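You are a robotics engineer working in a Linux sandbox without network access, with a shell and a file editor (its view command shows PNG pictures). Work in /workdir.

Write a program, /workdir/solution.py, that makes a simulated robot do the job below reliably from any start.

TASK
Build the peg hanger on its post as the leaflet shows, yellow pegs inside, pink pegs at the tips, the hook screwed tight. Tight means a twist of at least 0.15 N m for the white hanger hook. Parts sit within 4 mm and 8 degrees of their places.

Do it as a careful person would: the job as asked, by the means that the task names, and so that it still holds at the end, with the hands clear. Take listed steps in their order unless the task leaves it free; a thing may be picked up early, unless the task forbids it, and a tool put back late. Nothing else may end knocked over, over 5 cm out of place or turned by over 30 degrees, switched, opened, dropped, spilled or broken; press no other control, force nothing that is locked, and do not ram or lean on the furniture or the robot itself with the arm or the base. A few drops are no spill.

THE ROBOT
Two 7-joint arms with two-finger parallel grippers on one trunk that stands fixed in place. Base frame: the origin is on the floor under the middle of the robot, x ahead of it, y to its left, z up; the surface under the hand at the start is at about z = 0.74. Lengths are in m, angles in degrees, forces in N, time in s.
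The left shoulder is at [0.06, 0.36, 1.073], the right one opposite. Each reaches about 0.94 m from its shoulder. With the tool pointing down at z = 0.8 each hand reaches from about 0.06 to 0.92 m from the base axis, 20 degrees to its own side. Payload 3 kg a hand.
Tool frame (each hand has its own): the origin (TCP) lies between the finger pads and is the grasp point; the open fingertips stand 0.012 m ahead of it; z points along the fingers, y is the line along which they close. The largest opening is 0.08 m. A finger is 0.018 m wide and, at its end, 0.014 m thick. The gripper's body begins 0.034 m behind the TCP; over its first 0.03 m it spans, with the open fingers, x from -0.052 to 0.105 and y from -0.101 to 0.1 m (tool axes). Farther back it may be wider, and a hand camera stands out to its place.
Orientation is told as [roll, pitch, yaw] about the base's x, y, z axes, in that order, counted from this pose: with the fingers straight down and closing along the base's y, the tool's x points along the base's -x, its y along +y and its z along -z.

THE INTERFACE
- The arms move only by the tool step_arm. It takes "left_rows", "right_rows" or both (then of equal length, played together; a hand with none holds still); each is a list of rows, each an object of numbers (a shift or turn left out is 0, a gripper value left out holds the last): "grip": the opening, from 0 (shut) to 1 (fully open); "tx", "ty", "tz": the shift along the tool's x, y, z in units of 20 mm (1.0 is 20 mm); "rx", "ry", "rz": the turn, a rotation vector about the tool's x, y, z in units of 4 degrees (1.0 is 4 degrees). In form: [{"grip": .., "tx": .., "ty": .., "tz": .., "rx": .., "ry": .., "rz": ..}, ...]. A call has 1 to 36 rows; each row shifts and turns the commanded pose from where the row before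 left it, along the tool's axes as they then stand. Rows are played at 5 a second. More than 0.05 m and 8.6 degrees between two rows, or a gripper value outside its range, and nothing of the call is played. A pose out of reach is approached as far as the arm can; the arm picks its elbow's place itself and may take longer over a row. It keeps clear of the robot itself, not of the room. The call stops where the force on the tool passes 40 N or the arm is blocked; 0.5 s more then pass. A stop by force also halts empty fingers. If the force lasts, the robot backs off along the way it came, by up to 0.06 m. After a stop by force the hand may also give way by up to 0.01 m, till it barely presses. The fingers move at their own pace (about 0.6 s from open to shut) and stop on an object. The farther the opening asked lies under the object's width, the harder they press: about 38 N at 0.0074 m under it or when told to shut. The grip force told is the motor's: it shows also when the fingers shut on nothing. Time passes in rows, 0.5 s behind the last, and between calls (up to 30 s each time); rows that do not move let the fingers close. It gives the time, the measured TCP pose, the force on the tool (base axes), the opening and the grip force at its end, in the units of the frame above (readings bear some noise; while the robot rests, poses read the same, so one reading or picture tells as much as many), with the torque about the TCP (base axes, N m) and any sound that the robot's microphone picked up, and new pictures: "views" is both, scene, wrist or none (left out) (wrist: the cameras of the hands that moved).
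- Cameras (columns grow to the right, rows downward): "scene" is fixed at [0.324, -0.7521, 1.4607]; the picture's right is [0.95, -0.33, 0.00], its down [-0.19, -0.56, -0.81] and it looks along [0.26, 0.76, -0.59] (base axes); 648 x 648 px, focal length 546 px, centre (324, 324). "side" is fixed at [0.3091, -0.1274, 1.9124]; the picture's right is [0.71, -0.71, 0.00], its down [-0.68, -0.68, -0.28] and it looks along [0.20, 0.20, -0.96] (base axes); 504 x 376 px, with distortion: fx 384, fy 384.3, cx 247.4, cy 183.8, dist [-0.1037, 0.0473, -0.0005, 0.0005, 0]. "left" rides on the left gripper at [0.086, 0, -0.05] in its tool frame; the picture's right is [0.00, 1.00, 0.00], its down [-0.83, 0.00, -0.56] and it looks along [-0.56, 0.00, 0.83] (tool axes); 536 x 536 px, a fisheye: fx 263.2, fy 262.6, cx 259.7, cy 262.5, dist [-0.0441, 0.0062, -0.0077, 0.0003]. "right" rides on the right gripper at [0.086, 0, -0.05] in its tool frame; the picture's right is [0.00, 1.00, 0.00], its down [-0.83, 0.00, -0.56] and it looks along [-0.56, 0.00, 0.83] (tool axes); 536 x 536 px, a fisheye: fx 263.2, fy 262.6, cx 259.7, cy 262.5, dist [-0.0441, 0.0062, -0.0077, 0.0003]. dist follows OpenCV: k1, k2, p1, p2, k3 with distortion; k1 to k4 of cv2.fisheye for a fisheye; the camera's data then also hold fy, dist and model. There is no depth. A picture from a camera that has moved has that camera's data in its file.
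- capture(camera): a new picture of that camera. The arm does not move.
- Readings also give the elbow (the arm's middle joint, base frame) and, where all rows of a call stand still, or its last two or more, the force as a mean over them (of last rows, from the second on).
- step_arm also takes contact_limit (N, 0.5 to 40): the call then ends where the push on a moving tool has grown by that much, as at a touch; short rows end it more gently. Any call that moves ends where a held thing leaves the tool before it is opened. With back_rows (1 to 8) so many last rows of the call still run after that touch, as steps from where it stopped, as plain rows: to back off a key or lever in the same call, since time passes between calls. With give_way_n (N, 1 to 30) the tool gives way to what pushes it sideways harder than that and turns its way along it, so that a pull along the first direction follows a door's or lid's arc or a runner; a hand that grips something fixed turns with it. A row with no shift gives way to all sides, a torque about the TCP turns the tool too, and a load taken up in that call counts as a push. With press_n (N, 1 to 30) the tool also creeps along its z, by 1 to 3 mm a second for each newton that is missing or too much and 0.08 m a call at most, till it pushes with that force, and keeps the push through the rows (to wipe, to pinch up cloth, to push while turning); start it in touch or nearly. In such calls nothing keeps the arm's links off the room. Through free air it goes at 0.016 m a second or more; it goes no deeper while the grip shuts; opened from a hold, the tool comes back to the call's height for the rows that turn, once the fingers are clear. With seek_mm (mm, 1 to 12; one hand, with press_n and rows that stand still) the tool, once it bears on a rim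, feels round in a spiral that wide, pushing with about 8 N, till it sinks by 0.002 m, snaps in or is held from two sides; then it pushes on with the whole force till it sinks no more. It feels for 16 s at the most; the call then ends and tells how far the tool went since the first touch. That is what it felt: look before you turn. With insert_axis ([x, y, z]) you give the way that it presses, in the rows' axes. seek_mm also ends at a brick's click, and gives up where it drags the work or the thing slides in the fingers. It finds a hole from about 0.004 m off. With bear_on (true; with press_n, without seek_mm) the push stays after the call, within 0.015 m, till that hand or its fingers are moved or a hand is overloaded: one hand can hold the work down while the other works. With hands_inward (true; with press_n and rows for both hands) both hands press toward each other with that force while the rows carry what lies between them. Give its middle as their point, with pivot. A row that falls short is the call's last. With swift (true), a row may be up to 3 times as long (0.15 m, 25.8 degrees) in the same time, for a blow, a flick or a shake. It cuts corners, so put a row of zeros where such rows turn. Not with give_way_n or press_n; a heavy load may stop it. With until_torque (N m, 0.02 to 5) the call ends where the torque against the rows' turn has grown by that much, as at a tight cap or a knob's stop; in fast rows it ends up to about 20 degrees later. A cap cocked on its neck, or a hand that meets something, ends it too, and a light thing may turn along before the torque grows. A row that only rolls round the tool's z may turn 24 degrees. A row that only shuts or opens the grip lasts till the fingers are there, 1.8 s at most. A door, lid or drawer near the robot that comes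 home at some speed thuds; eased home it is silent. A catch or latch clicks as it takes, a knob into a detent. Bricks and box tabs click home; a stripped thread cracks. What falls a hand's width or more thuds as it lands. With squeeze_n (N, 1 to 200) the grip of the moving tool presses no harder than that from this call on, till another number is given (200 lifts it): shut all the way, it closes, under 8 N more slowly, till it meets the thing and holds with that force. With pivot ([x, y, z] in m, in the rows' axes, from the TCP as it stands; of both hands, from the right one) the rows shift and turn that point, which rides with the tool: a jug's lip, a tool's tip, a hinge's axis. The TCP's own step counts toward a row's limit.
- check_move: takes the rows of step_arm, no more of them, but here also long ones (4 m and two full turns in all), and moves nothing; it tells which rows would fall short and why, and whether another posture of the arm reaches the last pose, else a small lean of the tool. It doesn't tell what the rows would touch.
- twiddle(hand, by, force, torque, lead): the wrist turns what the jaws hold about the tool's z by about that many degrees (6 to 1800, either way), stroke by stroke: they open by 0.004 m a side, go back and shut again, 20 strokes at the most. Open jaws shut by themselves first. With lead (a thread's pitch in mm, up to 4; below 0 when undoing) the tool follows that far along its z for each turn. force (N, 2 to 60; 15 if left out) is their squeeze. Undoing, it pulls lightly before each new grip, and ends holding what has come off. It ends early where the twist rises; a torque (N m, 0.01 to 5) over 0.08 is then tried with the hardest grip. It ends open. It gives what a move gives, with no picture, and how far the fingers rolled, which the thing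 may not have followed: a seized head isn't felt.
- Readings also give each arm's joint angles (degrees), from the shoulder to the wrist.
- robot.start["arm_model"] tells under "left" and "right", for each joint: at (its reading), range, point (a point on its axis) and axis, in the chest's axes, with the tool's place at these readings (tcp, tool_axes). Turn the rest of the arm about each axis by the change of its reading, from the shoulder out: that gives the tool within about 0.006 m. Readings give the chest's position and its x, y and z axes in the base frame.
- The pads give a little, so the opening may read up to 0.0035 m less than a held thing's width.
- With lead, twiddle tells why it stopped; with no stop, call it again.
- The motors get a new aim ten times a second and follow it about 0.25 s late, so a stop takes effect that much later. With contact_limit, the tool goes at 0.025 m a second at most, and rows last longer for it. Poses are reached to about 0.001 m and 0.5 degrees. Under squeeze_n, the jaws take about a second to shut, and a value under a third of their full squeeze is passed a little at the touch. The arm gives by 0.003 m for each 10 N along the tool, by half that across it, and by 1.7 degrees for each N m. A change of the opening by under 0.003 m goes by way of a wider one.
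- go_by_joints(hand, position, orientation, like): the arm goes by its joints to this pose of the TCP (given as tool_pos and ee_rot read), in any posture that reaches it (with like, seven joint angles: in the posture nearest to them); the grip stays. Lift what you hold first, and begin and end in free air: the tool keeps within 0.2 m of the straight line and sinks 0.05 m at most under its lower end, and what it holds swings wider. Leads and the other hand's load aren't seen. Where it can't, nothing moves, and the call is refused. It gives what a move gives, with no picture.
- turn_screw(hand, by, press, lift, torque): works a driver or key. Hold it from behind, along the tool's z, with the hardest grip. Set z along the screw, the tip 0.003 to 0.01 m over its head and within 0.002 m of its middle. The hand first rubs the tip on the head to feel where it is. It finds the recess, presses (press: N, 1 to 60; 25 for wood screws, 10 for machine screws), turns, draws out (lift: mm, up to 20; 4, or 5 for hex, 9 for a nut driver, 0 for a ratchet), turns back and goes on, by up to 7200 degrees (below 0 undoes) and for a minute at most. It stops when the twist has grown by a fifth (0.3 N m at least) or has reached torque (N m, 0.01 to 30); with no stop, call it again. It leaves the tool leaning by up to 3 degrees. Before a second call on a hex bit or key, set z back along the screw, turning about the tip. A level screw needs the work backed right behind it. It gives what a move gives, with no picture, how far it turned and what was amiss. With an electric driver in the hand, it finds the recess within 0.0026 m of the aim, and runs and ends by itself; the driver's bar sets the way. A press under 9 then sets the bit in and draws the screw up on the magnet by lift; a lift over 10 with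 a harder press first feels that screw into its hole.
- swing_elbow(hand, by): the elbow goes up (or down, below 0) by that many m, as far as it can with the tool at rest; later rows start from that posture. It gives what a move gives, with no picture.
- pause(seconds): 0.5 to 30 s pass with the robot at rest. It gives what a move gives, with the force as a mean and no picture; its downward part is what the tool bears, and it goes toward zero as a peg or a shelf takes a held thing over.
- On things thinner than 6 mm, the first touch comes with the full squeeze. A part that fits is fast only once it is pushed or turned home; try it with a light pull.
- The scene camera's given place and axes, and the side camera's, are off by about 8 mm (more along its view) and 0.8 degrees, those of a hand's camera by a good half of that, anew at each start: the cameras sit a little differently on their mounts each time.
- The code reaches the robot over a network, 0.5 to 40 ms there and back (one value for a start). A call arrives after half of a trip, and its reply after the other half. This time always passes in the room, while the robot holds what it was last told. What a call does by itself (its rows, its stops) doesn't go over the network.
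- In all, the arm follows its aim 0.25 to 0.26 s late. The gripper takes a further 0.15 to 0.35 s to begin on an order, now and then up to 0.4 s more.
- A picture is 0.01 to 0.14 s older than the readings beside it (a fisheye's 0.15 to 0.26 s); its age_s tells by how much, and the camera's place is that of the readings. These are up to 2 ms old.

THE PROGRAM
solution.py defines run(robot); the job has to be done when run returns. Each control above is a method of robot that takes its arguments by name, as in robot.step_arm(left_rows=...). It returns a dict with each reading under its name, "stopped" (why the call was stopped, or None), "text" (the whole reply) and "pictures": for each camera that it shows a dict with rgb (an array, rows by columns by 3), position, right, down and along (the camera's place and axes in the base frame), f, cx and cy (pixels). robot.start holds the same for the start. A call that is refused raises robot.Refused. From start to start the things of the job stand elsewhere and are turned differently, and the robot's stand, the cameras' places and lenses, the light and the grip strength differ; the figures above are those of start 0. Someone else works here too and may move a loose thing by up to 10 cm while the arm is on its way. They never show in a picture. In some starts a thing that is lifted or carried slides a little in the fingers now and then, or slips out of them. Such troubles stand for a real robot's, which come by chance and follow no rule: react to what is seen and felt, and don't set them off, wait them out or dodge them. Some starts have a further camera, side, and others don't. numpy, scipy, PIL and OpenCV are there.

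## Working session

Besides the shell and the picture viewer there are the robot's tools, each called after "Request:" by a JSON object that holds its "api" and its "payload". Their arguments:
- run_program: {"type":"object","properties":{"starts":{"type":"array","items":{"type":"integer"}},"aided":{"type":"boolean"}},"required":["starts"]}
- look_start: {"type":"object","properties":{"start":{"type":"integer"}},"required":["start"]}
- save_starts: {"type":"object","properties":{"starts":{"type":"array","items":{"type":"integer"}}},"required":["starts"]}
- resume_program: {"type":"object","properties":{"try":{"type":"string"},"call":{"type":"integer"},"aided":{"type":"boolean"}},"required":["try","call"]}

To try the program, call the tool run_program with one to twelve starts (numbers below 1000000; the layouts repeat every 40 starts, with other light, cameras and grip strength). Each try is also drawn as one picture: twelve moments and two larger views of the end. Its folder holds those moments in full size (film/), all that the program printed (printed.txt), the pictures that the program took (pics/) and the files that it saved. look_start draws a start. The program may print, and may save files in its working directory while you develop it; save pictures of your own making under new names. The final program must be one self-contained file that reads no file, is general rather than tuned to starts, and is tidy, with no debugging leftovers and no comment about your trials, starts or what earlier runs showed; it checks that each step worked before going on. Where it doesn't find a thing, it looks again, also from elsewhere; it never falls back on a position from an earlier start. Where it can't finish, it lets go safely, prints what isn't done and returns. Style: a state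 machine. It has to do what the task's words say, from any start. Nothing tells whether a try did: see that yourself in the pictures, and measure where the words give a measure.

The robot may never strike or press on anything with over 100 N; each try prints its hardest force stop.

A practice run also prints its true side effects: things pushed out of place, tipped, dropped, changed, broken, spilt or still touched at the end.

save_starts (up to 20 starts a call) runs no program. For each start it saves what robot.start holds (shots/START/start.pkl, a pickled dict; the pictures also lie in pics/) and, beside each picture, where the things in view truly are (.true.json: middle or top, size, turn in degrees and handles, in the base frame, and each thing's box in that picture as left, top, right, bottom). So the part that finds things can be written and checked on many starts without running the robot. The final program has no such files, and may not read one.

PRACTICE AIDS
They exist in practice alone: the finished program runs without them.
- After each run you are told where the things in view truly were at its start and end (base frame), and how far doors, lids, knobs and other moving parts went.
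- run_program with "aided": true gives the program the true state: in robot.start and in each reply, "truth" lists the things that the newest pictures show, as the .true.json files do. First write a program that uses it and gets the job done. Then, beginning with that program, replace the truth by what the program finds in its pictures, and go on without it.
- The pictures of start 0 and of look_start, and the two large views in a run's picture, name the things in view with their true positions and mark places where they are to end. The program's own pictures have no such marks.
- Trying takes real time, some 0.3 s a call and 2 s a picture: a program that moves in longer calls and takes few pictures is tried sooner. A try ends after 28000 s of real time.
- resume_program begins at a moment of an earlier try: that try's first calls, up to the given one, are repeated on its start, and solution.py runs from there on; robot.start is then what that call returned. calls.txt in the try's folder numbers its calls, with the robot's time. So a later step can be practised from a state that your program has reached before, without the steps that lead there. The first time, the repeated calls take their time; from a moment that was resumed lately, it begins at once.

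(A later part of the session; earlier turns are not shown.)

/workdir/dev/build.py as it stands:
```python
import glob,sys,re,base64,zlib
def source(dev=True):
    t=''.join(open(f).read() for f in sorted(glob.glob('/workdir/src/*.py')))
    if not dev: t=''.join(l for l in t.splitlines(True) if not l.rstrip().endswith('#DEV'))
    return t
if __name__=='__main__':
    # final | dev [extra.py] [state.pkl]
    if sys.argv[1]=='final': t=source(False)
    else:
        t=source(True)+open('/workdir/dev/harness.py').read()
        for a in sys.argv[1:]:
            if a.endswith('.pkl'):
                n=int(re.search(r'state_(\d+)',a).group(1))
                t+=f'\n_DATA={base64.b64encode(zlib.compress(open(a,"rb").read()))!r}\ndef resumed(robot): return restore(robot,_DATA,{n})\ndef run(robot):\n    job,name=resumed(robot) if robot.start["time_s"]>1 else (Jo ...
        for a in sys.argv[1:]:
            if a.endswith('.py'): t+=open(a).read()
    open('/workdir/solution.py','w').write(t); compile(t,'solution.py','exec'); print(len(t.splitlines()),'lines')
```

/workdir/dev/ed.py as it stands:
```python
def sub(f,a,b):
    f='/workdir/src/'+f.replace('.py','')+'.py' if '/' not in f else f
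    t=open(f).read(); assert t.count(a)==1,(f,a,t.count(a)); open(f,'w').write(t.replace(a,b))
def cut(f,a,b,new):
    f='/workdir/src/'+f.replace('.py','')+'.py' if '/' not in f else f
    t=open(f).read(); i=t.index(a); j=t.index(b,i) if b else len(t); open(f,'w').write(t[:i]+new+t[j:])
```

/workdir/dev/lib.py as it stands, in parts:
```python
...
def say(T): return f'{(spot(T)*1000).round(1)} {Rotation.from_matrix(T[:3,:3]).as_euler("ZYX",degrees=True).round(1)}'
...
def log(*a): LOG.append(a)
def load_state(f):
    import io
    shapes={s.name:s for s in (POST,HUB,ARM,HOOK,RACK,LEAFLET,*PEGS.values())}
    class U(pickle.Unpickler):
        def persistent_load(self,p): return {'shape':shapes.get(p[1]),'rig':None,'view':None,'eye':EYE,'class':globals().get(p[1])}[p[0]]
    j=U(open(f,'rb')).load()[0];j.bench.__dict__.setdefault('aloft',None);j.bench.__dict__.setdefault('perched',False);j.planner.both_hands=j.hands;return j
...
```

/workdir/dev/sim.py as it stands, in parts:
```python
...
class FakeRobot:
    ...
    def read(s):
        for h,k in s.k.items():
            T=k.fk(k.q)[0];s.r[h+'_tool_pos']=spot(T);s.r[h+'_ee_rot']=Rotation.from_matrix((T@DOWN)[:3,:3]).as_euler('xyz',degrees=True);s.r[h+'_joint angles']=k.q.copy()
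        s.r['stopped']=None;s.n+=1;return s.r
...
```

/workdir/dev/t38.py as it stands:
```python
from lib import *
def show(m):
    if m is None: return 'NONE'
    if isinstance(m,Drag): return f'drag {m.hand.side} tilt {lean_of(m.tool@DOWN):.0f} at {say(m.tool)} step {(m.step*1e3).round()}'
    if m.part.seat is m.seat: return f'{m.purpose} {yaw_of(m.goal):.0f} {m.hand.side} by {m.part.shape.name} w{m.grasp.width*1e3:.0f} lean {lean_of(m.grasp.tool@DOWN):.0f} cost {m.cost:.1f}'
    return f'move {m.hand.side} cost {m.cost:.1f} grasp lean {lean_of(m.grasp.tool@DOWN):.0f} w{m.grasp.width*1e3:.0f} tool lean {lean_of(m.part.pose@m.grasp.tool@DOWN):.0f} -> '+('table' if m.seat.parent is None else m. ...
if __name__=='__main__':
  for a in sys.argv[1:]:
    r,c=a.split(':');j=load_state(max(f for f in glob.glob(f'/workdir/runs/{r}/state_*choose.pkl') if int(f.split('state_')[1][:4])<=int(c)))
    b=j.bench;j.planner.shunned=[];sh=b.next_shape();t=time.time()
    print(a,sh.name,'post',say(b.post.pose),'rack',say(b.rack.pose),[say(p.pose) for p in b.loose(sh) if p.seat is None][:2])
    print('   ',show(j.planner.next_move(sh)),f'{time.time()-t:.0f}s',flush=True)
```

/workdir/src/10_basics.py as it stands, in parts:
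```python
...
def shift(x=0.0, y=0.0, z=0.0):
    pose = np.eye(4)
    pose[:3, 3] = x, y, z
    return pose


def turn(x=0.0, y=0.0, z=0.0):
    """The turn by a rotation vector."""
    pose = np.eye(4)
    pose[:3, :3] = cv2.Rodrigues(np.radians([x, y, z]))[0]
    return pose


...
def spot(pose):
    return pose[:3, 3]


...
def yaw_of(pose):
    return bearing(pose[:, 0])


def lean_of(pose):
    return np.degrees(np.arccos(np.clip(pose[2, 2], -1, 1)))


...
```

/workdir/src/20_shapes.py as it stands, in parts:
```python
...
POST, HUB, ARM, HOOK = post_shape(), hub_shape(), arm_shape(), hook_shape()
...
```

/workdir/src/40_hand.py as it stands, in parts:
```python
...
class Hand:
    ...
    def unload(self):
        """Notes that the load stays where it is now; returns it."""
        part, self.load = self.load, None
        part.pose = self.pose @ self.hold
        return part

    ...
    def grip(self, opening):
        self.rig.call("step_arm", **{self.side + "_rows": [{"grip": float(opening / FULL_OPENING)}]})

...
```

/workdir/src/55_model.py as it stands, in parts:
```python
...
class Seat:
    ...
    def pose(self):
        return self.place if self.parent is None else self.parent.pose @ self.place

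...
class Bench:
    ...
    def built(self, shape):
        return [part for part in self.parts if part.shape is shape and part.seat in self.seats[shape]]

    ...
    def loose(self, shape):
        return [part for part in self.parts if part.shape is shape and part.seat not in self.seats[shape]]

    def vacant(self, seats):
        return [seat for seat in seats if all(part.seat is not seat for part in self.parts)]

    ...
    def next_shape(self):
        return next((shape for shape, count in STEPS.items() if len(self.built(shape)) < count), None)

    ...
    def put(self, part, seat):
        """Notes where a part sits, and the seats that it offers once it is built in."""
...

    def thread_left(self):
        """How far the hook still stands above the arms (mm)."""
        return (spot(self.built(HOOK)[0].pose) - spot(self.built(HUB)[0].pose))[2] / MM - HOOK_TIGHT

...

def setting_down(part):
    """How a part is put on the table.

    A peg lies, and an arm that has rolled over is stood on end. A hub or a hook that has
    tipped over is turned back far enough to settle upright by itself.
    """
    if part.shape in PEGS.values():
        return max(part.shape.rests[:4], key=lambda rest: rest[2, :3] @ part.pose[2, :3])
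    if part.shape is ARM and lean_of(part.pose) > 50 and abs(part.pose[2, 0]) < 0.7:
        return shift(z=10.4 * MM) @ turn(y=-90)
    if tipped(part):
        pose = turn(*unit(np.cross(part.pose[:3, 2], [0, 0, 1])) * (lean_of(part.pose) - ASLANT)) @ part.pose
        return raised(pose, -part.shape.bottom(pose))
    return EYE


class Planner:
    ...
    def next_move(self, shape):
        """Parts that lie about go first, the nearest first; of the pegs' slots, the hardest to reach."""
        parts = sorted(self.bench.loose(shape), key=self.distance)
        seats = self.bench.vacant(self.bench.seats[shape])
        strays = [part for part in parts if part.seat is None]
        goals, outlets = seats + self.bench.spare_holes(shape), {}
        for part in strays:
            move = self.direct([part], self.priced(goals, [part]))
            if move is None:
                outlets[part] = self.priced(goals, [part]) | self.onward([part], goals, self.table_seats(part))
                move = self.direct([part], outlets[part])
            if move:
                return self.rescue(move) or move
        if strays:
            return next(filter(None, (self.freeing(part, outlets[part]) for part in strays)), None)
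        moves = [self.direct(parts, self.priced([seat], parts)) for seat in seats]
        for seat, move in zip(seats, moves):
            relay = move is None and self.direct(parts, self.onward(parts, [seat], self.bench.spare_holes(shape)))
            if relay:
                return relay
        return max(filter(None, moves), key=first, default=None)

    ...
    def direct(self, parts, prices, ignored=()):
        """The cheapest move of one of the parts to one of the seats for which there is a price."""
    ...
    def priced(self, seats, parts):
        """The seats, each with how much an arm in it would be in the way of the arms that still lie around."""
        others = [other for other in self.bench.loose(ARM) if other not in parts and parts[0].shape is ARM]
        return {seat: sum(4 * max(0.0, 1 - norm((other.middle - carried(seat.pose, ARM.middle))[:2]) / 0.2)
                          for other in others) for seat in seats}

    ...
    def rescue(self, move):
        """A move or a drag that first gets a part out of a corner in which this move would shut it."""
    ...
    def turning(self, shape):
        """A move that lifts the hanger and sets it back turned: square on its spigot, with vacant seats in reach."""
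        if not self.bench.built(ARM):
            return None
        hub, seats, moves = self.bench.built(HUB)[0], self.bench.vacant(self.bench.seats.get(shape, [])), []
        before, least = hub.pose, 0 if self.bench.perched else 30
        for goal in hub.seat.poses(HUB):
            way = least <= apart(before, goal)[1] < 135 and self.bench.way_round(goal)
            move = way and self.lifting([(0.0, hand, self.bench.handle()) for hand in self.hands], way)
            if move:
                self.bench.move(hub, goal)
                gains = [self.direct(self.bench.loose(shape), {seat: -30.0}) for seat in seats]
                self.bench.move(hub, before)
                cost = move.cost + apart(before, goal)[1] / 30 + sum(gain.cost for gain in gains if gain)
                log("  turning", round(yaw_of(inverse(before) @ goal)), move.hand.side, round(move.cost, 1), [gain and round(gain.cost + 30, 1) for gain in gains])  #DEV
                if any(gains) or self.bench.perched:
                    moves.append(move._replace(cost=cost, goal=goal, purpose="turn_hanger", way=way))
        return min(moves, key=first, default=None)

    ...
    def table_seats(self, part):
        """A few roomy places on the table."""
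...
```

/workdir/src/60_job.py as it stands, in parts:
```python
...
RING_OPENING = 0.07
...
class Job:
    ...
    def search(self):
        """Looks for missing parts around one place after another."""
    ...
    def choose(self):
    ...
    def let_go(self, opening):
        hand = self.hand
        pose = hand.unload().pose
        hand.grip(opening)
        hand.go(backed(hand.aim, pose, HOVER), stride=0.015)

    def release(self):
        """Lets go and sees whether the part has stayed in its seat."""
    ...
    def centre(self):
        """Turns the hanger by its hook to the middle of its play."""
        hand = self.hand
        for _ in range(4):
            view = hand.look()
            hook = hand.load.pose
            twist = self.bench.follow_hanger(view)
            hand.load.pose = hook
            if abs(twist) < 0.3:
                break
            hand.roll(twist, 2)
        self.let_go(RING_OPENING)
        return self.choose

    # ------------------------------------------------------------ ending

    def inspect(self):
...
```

Request:
{"api": "run_program", "payload": {"starts": [69,70,78]}}

```text
start 69: the program ran to its end; ended at 1164 s after 800 calls; force stops 0; side effects: none; picture: runs/039_start69/film.png
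truly, at the start (base frame, m): white hanger hub middle [0.839, -0.133, 0.765], turned 178.0 degrees; blue hanger arm middle [0.56, -0.034, 0.75], turned 94.0 degrees; yellow hanger peg middle [0.589, -0.155, 0.778], turned -91.0 degrees; pink hanger peg middle [0.588, -0.205, 0.778], turned -91.0 degrees; blue hanger arm middle [0.663, -0.005, 0.75], turned 152.0 degrees; yellow hanger peg middle [0.632, -0.256, 0.778], turned -91.0 degrees; pink hanger peg middle [0.635, -0.156, 0.778], turned -91.0 degrees; blue hanger arm middle [0.727, 0.21, 0.75], turned -109.0 degrees; yellow hanger peg middle [0.586, -0.255, 0.778], turned -91.0 degrees; pink hanger peg middle [0.634, -0.206, 0.778], turned -91.0 degrees; blue hanger arm middle [0.539, 0.173, 0.75], turned -152.0 degrees; yellow hanger peg middle [0.68, -0.207, 0.778], turned -91.0 degrees; pink hanger peg middle [0.681, -0.157, 0.778], turned -91.0 degrees; blue hanger arm middle [0.84, 0.193, 0.75], turned 60.0 degrees; yellow hanger peg middle [0.678, -0.257, 0.778], turned -91.0 degrees; pink hanger peg middle [0.724, -0.258, 0.778], turned -91.0 degrees
truly, at the end (base frame, m): white hanger hub middle [0.76, 0.05, 0.843], turned 29.0 degrees; blue hanger arm middle [0.84, 0.095, 0.846], turned 30.0 degrees; yellow hanger peg middle [0.677, 0.002, 0.822], turned 29.0 degrees; pink hanger peg middle [0.884, -0.022, 0.822], turned 150.0 degrees; blue hanger arm middle [0.761, 0.141, 0.846], turned 90.0 degrees; yellow hanger peg middle [0.677, 0.098, 0.822], turned 150.0 degrees; pink hanger peg middle [0.885, 0.121, 0.822], turned 30.0 degrees; blue hanger arm middle [0.759, -0.042, 0.846], turned -91.0 degrees; yellow hanger peg middle [0.759, -0.046, 0.822], turned 89.0 degrees; pink hanger peg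 middle [0.758, -0.095, 0.822], turned -88.0 degrees; blue hanger arm middle [0.839, 0.003, 0.846], turned -30.0 degrees; yellow hanger peg middle [0.843, 0.002, 0.822], turned -30.0 degrees; pink hanger peg middle [0.761, 0.193, 0.822], turned -90.0 degrees; blue hanger arm middle [0.681, 0.004, 0.846], turned -150.0 degrees; yellow hanger peg middle [0.843, 0.097, 0.822], turned 30.0 degrees; pink hanger peg middle [0.636, -0.022, 0.822], turned 29.0 degrees
The hanger is built.

start 70: the program ran to its end; ended at 1461 s after 940 calls; force stops 0; side effects: none; picture: runs/039_start70/film.png
truly, at the start (base frame, m): white hanger hub middle [0.774, -0.026, 0.765], turned 93.0 degrees; blue hanger arm middle [0.691, 0.167, 0.75], turned -178.0 degrees; yellow hanger peg middle [0.601, -0.166, 0.778], turned -75.0 degrees; pink hanger peg middle [0.614, -0.214, 0.778], turned -75.0 degrees; blue hanger arm middle [0.613, 0.372, 0.75], turned 62.0 degrees; yellow hanger peg middle [0.672, -0.25, 0.778], turned -75.0 degrees; pink hanger peg middle [0.645, -0.153, 0.778], turned -75.0 degrees; blue hanger arm middle [0.637, 0.084, 0.75], turned -35.0 degrees; yellow hanger peg middle [0.627, -0.262, 0.778], turned -75.0 degrees; pink hanger peg middle [0.659, -0.202, 0.778], turned -75.0 degrees; blue hanger arm middle [0.77, 0.361, 0.75], turned -25.0 degrees; yellow hanger peg middle [0.703, -0.19, 0.778], turned -75.0 degrees; pink hanger peg middle [0.69, -0.141, 0.778], turned -75.0 degrees; blue hanger arm middle [0.778, 0.26, 0.75], turned -177.0 degrees; yellow hanger peg middle [0.716, -0.238, 0.778], turned -75.0 degrees; pink hanger peg middle [0.76, -0.226, 0.778], turned -75.0 degrees
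truly, at the end (base frame, m): white hanger hub middle [0.81, 0.1, 0.843], turned 150.0 degrees; blue hanger arm middle [0.81, 0.008, 0.846], turned -90.0 degrees; yellow hanger peg middle [0.727, 0.148, 0.822], turned -30.0 degrees; pink hanger peg middle [0.935, 0.029, 0.822], turned 151.0 degrees; blue hanger arm middle [0.81, 0.191, 0.846], turned 90.0 degrees; yellow hanger peg middle [0.81, 0.196, 0.822], turned 90.0 degrees; pink hanger peg middle [0.934, 0.171, 0.822], turned -150.0 degrees; blue hanger arm middle [0.73, 0.055, 0.846], turned -151.0 degrees; yellow hanger peg middle [0.894, 0.053, 0.822], turned 151.0 degrees; pink hanger peg middle [0.685, 0.029, 0.822], turned -150.0 degrees; blue hanger arm middle [0.89, 0.054, 0.846], turned -29.0 degrees; yellow hanger peg middle [0.81, 0.004, 0.822], turned -90.0 degrees; pink hanger peg middle [0.685, 0.172, 0.822], turned 150.0 degrees; blue hanger arm middle [0.731, 0.146, 0.846], turned 150.0 degrees; yellow hanger peg middle [0.892, 0.147, 0.822], turned 30.0 degrees; pink hanger peg middle [0.81, -0.044, 0.822], turned -90.0 degrees
Setback: the hook is not seen where it was.
Setback: the hook is not seen where it was.
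Setback: the hook is not seen where it was.
The hanger is built.

start 78: the program ran to its end; ended at 2012 s after 712 calls; force stops 5, the hardest at 40 N; side effects: none; picture: runs/039_start78/film.png
truly, at the start (base frame, m): white hanger hub middle [0.69, -0.093, 0.765], turned -91.0 degrees; blue hanger arm middle [0.482, 0.257, 0.75], turned 82.0 degrees; yellow hanger peg middle [0.648, -0.228, 0.778], turned -81.0 degrees; pink hanger peg middle [0.655, -0.277, 0.778], turned -81.0 degrees; blue hanger arm middle [0.592, 0.32, 0.75], turned -41.0 degrees; yellow hanger peg middle [0.708, -0.32, 0.778], turned -81.0 degrees; pink hanger peg middle [0.693, -0.221, 0.778], turned -81.0 degrees; blue hanger arm middle [0.878, 0.356, 0.75], turned 75.0 degrees; yellow hanger peg middle [0.663, -0.327, 0.778], turned -81.0 degrees; pink hanger peg middle [0.701, -0.27, 0.778], turned -81.0 degrees; blue hanger arm middle [0.727, 0.251, 0.75], turned -31.0 degrees; yellow hanger peg middle [0.746, -0.264, 0.778], turned -81.0 degrees; pink hanger peg middle [0.739, -0.214, 0.778], turned -81.0 degrees; blue hanger arm middle [0.854, 0.091, 0.75], turned -68.0 degrees; yellow hanger peg middle [0.754, -0.313, 0.778], turned -81.0 degrees; pink hanger peg middle [0.799, -0.306, 0.778], turned -81.0 degrees
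truly, at the end (base frame, m): white hanger hub middle [0.76, 0.05, 0.843], turned -86.0 degrees; blue hanger arm middle [0.837, 0.1, 0.844], turned 33.0 degrees; yellow hanger peg middle [0.648, -0.228, 0.778], turned -81.0 degrees; pink hanger peg middle [0.655, -0.277, 0.778], turned -81.0 degrees; blue hanger arm middle [0.683, -0.001, 0.844], turned -146.0 degrees; yellow hanger peg middle [0.708, -0.32, 0.778], turned -81.0 degrees; pink hanger peg middle [0.693, -0.221, 0.778], turned -81.0 degrees; blue hanger arm middle [0.515, 0.038, 0.748], turned -38.0 degrees; yellow hanger peg middle [0.663, -0.327, 0.778], turned -81.0 degrees; pink hanger peg middle [0.701, -0.27, 0.778], turned -81.0 degrees; blue hanger arm middle [0.678, 0.091, 0.844], turned 154.0 degrees; yellow hanger peg middle [0.746, -0.264, 0.778], turned -81.0 degrees; pink hanger peg middle [0.739, -0.214, 0.778], turned -81.0 degrees; blue hanger arm middle [0.766, -0.042, 0.844], turned -86.0 degrees; yellow hanger peg middle [0.754, -0.313, 0.778], turned -81.0 degrees; pink hanger peg middle [0.799, -0.306, 0.778], turned -81.0 degrees
Setback: the arm is not where it was.
Setback: the arm slipped out.
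There is no way to bring the next arm.
Not done: 1 x arm not placed, 1 x hook not placed, 6 x yellow peg not placed, 6 x pink peg not placed, hook not screwed tight
```

```bash
cd /workdir; grep -n "SETBACK\|turning\|hanger\|heading\|^.*move \|drag\|found\|SHORT" runs/039_start78/log.txt | cut -c1-210 | tail -32; echo; grep -n "SETBACK\|turning\| hanger\|heading\|SHORT\|stroke" runs/039_start70/log.txt | sed 's/np.float64//g' | cut -c1-170; ls -l --time-style=full-iso runs/039_start*/printed.txt runs/039_start*/state_0000* | cut -c30-
```

```text
465:[1490.3 c558 v111] STATE drag 13:33:40
466:[1490.3 c558 v111] drag left [3.723e+02 7.000e-01 7.480e+02] [-37.4   0.  -90. ] tool [425.  -27.2 771. ] [ 88.4  -0.6 180. ] [0.01  0.039]
469:[1532.5 c566 v112]   dragged [435.1  10.3 768.2] [  88.2   -0.4 -179.9] [ 0.37 -0.86  4.  ]
473:[1547.2 c576 v115]   found arm [382.5  36.4 748. ] [-37.7   0.  -90. ] 0.56
476:[1547.2 c576 v115] STATE drag 13:35:45
477:[1547.2 c576 v115] drag left [382.5  36.4 748. ] [-37.7   0.  -90. ] tool [428.1  13.1 771. ] [ 18.5   1.  180. ] [-0.005  0.04 ]
481:[1591.2 c585 v116]   dragged [422.5  50.7 768.3] [ 18.1   1.3 179.6] [-0.77 -1.77  2.84]
485:[1607.8 c595 v119]   found arm [378.7  69.4 748. ] [-37.5   0.  -90. ] 0.6
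488:[1607.8 c595 v119] STATE drag 13:37:47
489:[1607.8 c595 v119] drag left [378.7  69.4 748. ] [-37.5   0.  -90. ] tool [429.   42.1 771. ] [-154.1   -1.2 -180. ] [0.087 0.05 ]
493:[1653.5 c603 v120]   dragged [471.4  68.3 768.2] [-154.    -0.9 -179.6] [-1.29 -0.02  1.56]
503:[1668.3 c613 v123]   found arm [417.7  92.1 748. ] [-37.6   0.  -90. ] 0.48
506:[1668.3 c613 v123] STATE drag 13:39:46
507:[1668.3 c613 v123] drag left [417.7  92.1 748. ] [-37.6   0.  -90. ] tool [467.9  64.7 771. ] [-154.1   -1.2 -180. ] [ 0.003 -0.02 ]
511:[1714.1 c622 v124]   dragged [470.8  44.8 768.3] [-154.1   -0.9  179.8] [0.16 0.79 1.77]
521:[1729.0 c632 v127]   found arm [419.   72.2 748. ] [-37.1   0.  -90. ] 0.61
524:[1729.0 c632 v127] STATE drag 13:41:43
525:[1729.0 c632 v127] drag left [419.   72.2 748. ] [-37.1   0.  -90. ] tool [469.4  45.3 771. ] [-154.1   -1.2 -180. ] [ 0.005 -0.04 ]
529:[1775.9 c641 v128]   dragged [475.    7.  768.3] [-153.7   -0.7  179.8] [-0.03  1.42  4.88]
539:[1791.1 c651 v131]   found arm [424.5  34.1 748. ] [-37.1   0.  -90. ] 0.58
542:[1791.1 c651 v131] STATE drag 13:43:42
543:[1791.1 c651 v131] drag left [424.5  34.1 748. ] [-37.1   0.  -90. ] tool [475.    7.3 771. ] [-154.1   -1.2 -180. ] [0.04  0.006]
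547:[1838.1 c660 v132]   dragged [514.2  15.1 768.2] [-154.2   -0.8  179.9] [-1.3  -0.72  4.91]
558:[1857.8 c674 v135]   found arm [461.2  40.6 748. ] [-37.3   0.  -90. ] 0.61
561:[1857.8 c674 v135] STATE drag 13:45:36
562:[1857.8 c674 v135] drag left [461.2  40.6 748. ] [-37.3   0.  -90. ] tool [511.5  13.6 771. ] [-154.1   -1.2 -180. ] [-0.005  0.04 ]
566:[1904.2 c683 v136]   dragged [506.7  52.3 768.4] [-154.6   -1.3  179.9] [-0.89 -1.21  3.27]
576:[1919.0 c693 v139]   found arm [457.   76.4 748. ] [-37.6   0.  -90. ] 0.55
579:[1919.0 c693 v139] STATE drag 13:47:32
580:[1919.0 c693 v139] drag left [457.   76.4 748. ] [-37.6   0.  -90. ] tool [507.2  49.1 771. ] [-154.1   -1.2 -180. ] [ 0.05  -0.087]
584:[1962.8 c701 v140]   dragged [514.5  37.5 768.2] [-154.3   -1.  -180. ] [-0.01 -0.2   0.81]
594:[1977.7 c711 v143]   found arm [464.2  64.8 748. ] [-37.5   0.  -90. ] 0.55

191:[ 480.0 c271 v44]   heading 0 0.52 0.52
195:[ 491.9 c279 v44]   SHORT 5.1 0.5 ["right joints allow a turn about the tool's z of: [300.0, -80.0]"]
253:[ 568.1 c331 v52]   heading 0 0.56 0.56
270:[ 593.7 c353 v55]   heading -179 0.57 0.55
273:[ 601.6 c360 v56] STATE stroke 12:57:17
274:[ 601.6 c360 v56]   stroke 8.8 169
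277:[ 612.0 c367 v57] STATE stroke 12:57:35
278:[ 612.0 c367 v57]   stroke 4.9 180
281:[ 620.4 c372 v58] SETBACK grip_hook the hook is not seen where it was 
295:[ 638.6 c384 v62]   heading -178 0.56 0.55
298:[ 647.9 c393 v63] STATE stroke 12:58:33
299:[ 647.9 c393 v63]   stroke 5.6 180
302:[ 660.4 c403 v64] STATE stroke 12:58:57
303:[ 660.4 c403 v64]   stroke 1.8 179
306:[ 672.7 c408 v65] SETBACK grip_hook the hook is not seen where it was 
320:[ 691.2 c420 v69]   heading -177 0.52 0.39
323:[ 700.5 c429 v70] STATE stroke 12:59:56
324:[ 700.5 c429 v70]   stroke 2.5 180
327:[ 716.9 c438 v71] STATE stroke 13:00:30
328:[ 716.9 c438 v71]   stroke -1.3 180
331:[ 729.4 c443 v72] SETBACK grip_hook the hook is not seen where it was 
345:[ 747.7 c455 v76]   heading -169 0.78 0.37
348:[ 755.7 c462 v77] STATE stroke 13:01:45
349:[ 755.7 c462 v77]   stroke -0.3 180
440:[ 862.6 c537 v86]   SHORT 5.5 0.9 ["left joints allow a turn about the tool's z of: [270.0, -180.0]"]
467:[ 894.2 c560 v89]   turning 60 left 1.5 [(4.6), None, None]
468:[ 894.2 c560 v89]   turning -120 left 5.3 [None, 1.7, (4.6)]
469:[ 894.2 c560 v89]   turning -60 left 3.9 [None, None, 1.7]
473:[ 911.2 c565 v90]   heading 3 0.75 0.66
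479:[ 928.9 c576 v91]   SHORT 4.0 0.4 ["left joints allow a turn about the tool's z of: [170.0, -180.0]"]
490:[ 950.3 c594 v92]   hanger [-0.4  0.2  0.2] [-1.2e+02  1.0e-01 -1.0e-01] 0.72 1
562:[1039.8 c657 v98]   turning 121 left 5.3 [None]
563:[1039.8 c657 v98]   turning -59 left 1.5 [1.7]
564:[1039.8 c657 v98]   turning 61 left 4.6 [None]
569:[1058.8 c665 v99]   heading -2 0.75 0.75
583:[1088.5 c690 v101]   hanger [-0.3 -0.   0.1] [1.798e+02 1.000e-01 4.000e-01] 0.75 1
595:[1093.8 c691 v101]   SHORT 5.0 0.4 ["left joints allow a turn about the tool's z of: [270.0, -180.0]"]
664:[1189.5 c761 v108]   SHORT 6.0 0.7 ["right joints allow a turn about the tool's z of: [190.0, -260.0]"]
754:[1309.9 c844 v117]   turning -121 left 5.7 [(4.3), 1.0]
755:[1309.9 c844 v117]   turning -61 left 3.9 [None, (4.0)]
756:[1309.9 c844 v117]   turning 59 left 1.6 [(3.7), None]
761:[1326.8 c851 v118]   heading -1 0.66 0.66
777:[1363.2 c876 v120]   hanger [-0.1 -0.5 -0.7] [59.9  0.1 -0.1] 0.66 1
789:[1369.0 c877 v120]   SHORT 4.2 0.2 ["left joints allow a turn about the tool's z of: [270.0, -180.0]"]
790:[1372.7 c878 v120]   SHORT 4.4 0.5 ["right joints allow a turn about the tool's z of: [240.0, -130.0]"]
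796:[1383.9 c886 v121]   SHORT 4.6 0.5 ["right joints allow a turn about the tool's z of: [200.0, -130.0]"]
866:[1454.4 c936 v128]   SHORT 4.9 0.5 ["right joints allow a turn about the tool's z of: [180.0, -140.0]"]
 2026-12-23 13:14:28.244012282 +0000 runs/039_start69/printed.txt
 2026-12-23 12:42:58.835860303 +0000 runs/039_start69/state_0000_survey.pkl
 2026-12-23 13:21:21.687993715 +0000 runs/039_start70/printed.txt
 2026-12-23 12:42:56.784443714 +0000 runs/039_start70/state_0000_survey.pkl
 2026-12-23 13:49:35.387917653 +0000 runs/039_start78/printed.txt
 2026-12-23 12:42:58.012612503 +0000 runs/039_start78/state_0000_survey.pkl
```

View /workdir/runs/039_start78/film.png

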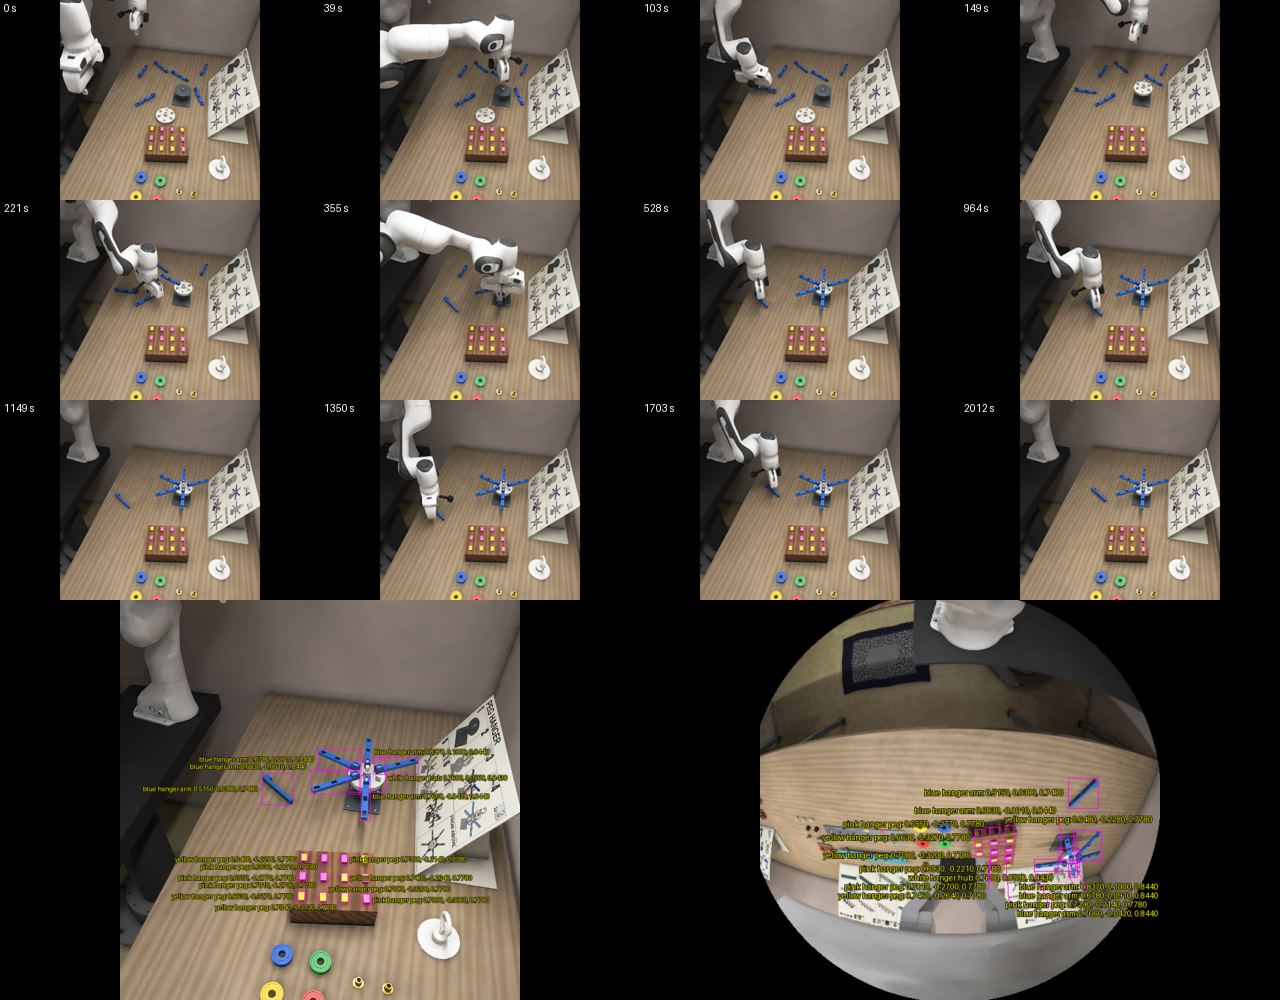

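```bash
cd /workdir; export OMP_NUM_THREADS=1 OPENBLAS_NUM_THREADS=1; grep -n "SETBACK\|drag left\|drag right\| move \|FORCE\|force" runs/039_start78/log.txt | cut -c1-190 | head -24; grep -n -i "force\|stop" runs/039_start78/calls.txt | head; PYTHONPATH=dev python - <<'E'
from ed import *
sub('55_model','''                outlets[part] = self.priced(goals, [part]) | self.onward([part], goals, self.table_seats(part))
                move = self.direct([part], outlets[part])
            if move:
                return self.rescue(move) or move
        if strays:
''','''                stops = self.table_seats(part)
                onward = self.onward([part], goals, stops) or dict.fromkeys(stops * rolled_over(part), 0.0)
                outlets[part] = self.priced(goals, [part]) | onward
                move = self.direct([part], outlets[part]) or not onward and self.turning(shape)
            if move:
                return self.rescue(move) or move
        if strays:
''')
sub('55_model','''def setting_down(part):''','''def rolled_over(part):
    return bool(part.shape is ARM and lean_of(part.pose) > 50 and abs(part.pose[2, 0]) < 0.7)


def setting_down(part):''')
sub('55_model','''    if part.shape is ARM and lean_of(part.pose) > 50 and abs(part.pose[2, 0]) < 0.7:
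        return shift''','''    if rolled_over(part):
        return shift''')
sub('55_model','''    def thread_left(self):''','''    def plumb_hook(self):
        """Whatever the fingers suggest, a hook on its thread stands upright on the hub's axis."""
        hook, hub = self.built(HOOK)[0], self.built(HUB)[0]
        hook.pose = shift(*spot(hub.pose)[:2], spot(hook.pose)[2]) @ turn(z=yaw_of(hook.pose))

    def thread_left(self):''')
sub('60_job','''        hand.unload()
        hand.aim = hand.pose
        hand.grip(RING_OPENING)
''','''        hand.unload()
        self.bench.plumb_hook()
        hand.aim = hand.pose
        hand.grip(RING_OPENING)
''')
sub('60_job','''        self.let_go(RING_OPENING)
        return self.choose

    # ------------------------------------------------------------ ending''','''        self.let_go(RING_OPENING)
        self.bench.plumb_hook()
        return self.choose

    # ------------------------------------------------------------ ending''')
E
cat > dev/t73.py <<'E'
from t38 import *
import re
L=open('/workdir/runs/039_start78/log.txt').read()
c=int(re.search(r'c(\d+) v\d+\] STATE drag',L).group(1));print(c)
j=load_state(max(f for f in glob.glob('/workdir/runs/039_start78/state_*choose.pkl') if int(f.split('state_')[1][:4])<=c));b=j.bench
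print([say(p.pose) for p in b.loose(ARM)],[say(s.pose) for s in b.vacant(b.seats[ARM])])
for i in range(4):
    if b.next_shape() is not ARM: break
    t=time.time();m=j.planner.next_move(ARM);print(show(m),f'{time.time()-t:.0f}s',flush=True)
    if isinstance(m,Drag): break
    if m.purpose=='turn_hanger': b.move(b.built(HUB)[0],m.goal)
    else: m.part.pose=m.goal;b.put(m.part,m.seat if m.seat.parent else None)
E
cd dev; timeout 400 python t73.py
```

```text
20:[  74.7 c54 v14] move left arm [833.6 141.4 740. ] [-67.6   0.    0. ] -> [374.2  50.  740. ] [0. 0. 0.] cost 6.1 grasp [ 0.1  0.  24.8] [ 90. -10. 180.]
36:[ 111.6 c73 v16] move left hub [689.9 -93.  740. ] [29.  0.  0.] -> [760.1  49.8 817.6] [30.  0.  0.] cost 1.4 grasp [ 0.  0. 50.] [-40. -10. 180.]
47:[ 135.0 c89 v18]   STOPPED stopped in row 5 (left hand): the force on the tool changed by as much as was asked; the commanded pose now lies on the row's line, as far along as the tool got
56:[ 139.3 c94 v19] move left arm [679.  280.3 740. ] [-31.   0.   0.] -> [728.7  67.7 835.9] [149.9   0.    0. ] cost 2.7 grasp [25.   0.  13.5] [180.   0. 180.]
61:[ 146.3 c97 v20] SETBACK approach the arm is not where it was 
74:[ 160.1 c106 v23] move left arm [768.4 257.9 740. ] [-32.5   0.    0. ] -> [728.7  67.7 835.9] [149.9   0.    0. ] cost 2.7 grasp [25.   0.  13.5] [180.   0. 180.]
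84:[ 195.2 c123 v25]   STOPPED stopped in row 5 (left hand): the force on the tool changed by as much as was asked; the commanded pose now lies on the row's line, as far along as the tool go
85:[ 198.1 c125 v25]   STOPPED stopped in row 5 (left hand): the force on the tool changed by as much as was asked; the commanded pose now lies on the row's line, as far along as the tool go
96:[ 209.4 c131 v26] move left arm [595.3  45.3 740. ] [-130.7    0.     0. ] -> [760.5  85.8 835.4] [89.8  0.   0. ] cost 0.8 grasp [25.   0.  13.5] [ -0.   0. 180.]
106:[ 238.6 c150 v28]   STOPPED stopped in row 3 (left hand): the force on the tool changed by as much as was asked; the commanded pose now lies on the row's line, as far along as the tool g
117:[ 247.3 c156 v29] move left arm [551.2 356.8 740. ] [-41.4   0.    0. ] -> [728.7  32.2 835.8] [-151.1    0.     0. ] cost 1.5 grasp [25.   0.  13.5] [180.   0. 180.]
129:[ 272.6 c175 v31]   STOPPED stopped in row 4 (left hand): the force on the tool changed by as much as was asked; the commanded pose now lies on the row's line, as far along as the tool g
139:[ 277.9 c181 v32] move left arm [864.3 301.1 740. ] [74.9  0.   0. ] -> [457.9 -61.7 740. ] [-120.    0.    0.] cost 6.8 grasp [ 0.1  0.  25.8] [ 90.  20. 180.]
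148:[ 301.4 c190 v33] SETBACK carry the arm slipped out 
161:[ 318.6 c200 v36] move right arm [374.4  49.1 740. ] [-0.  -0.1 -0. ] -> [759.   13.7 835.2] [-91.4   0.    0. ] cost 2.6 grasp [70.   0.  13.5] [ -0.   0. 180.]
172:[ 358.2 c215 v38]   STOPPED stopped in row 4 (right hand): the force on the tool changed by as much as was asked; the commanded pose now lies on the row's line, as far along as the tool 
184:[ 379.2 c223 v40] move left arm [474.4 202.6 740. ] [82.  0.  0.] -> [791.6  67.4 835.8] [28.8  0.   0. ] cost 3.5 grasp [25.  0. 15.] [ -0. -10. 180.]
194:[ 405.2 c238 v42]   STOPPED stopped in row 8 (left hand): the force on the tool changed by as much as was asked; the commanded pose now lies on the row's line, as far along as the tool g
195:[ 407.6 c240 v42]   STOPPED stopped in row 4 (left hand): the force on the tool changed by as much as was asked; the commanded pose now lies on the row's line, as far along as the tool g
206:[ 431.8 c246 v43] drag left [441.6 -17.1 750.9] [-39.8  -0.1 -93.3] tool [490.7 -46.4 774. ] [-154.1   -1.2 -180. ] [-0.067  0.021]
216:[ 493.3 c262 v47] drag left [377.3   4.6 748. ] [-39.9   0.  -90. ] tool [426.4 -24.8 771. ] [-154.1   -1.2 -180. ] [ 0.009 -0.1  ]
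218:[ 534.0 c267 v48]   STOPPED stopped in row 8 (left hand): the force on the tool changed by as much as was asked; the commanded pose now lies on the row's line, as far along as the tool g
219:[ 536.2 c269 v48]   STOPPED stopped in row 1 (left hand): the force on the tool changed by as much as was asked; the commanded pose now lies on the row's line, as far along as the tool g
220:[ 539.1 c271 v48]   STOPPED stopped in row 7 (left hand): the force on the tool passed its limit at 40 N (the readings are from after the stop); the commanded pose is now the measured on
246
['[441.6 -17.1 750.9] [-39.8  -0.1 -93.3]'] ['[792.2  33.9 835.7] [-26.7   0.1  -0. ]']
move left cost 6.4 grasp lean 90 w10 tool lean 15 -> table[440.   90.  750.4] [  0. -90.   0.] 1s
move right cost 9.8 grasp lean 20 w16 tool lean 70 -> table[381.7  62.1 740. ] [30.  0.  0.] 2s
move left cost 3.8 grasp lean 10 w16 tool lean 10 -> hub[792.2  33.9 835.7] [-26.7   0.    0. ] 0s/workdir/dev/t73.py:9: UserWarning: Gimbal lock detected. Setting third angle to zero since it is not possible to uniquely determine all angles.
  t=time.time();m=j.planner.next_move(ARM);print(show(m),f'{time.time()-t:.0f}s',flush=True)
```

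```bash
cd /workdir; python dev/build.py final; python dev/unused.py; awk 'length>120' solution.py | head; grep -n "log(\|checkpoint\|#DEV" solution.py | head; python -c "import pyflakes" 2>&1 | tail -1; cp solution.py dev/final_b.py; rm -rf src_final_b; cp -r src src_final_b; ls runs | grep -o "start1[01][0-9]" | sort -u | tr '\n' ' '
```

```text
2602 lines
unused turn_hanger 2376
[]
456:        logs = np.log(cv2.GaussianBlur(self.image, (0, 0), 0.7) + 6)
1955:        offers = [(-5 * np.log(helpers.count(helper)), hand, handle)
ModuleNotFoundError: No module named 'pyflakes'
```

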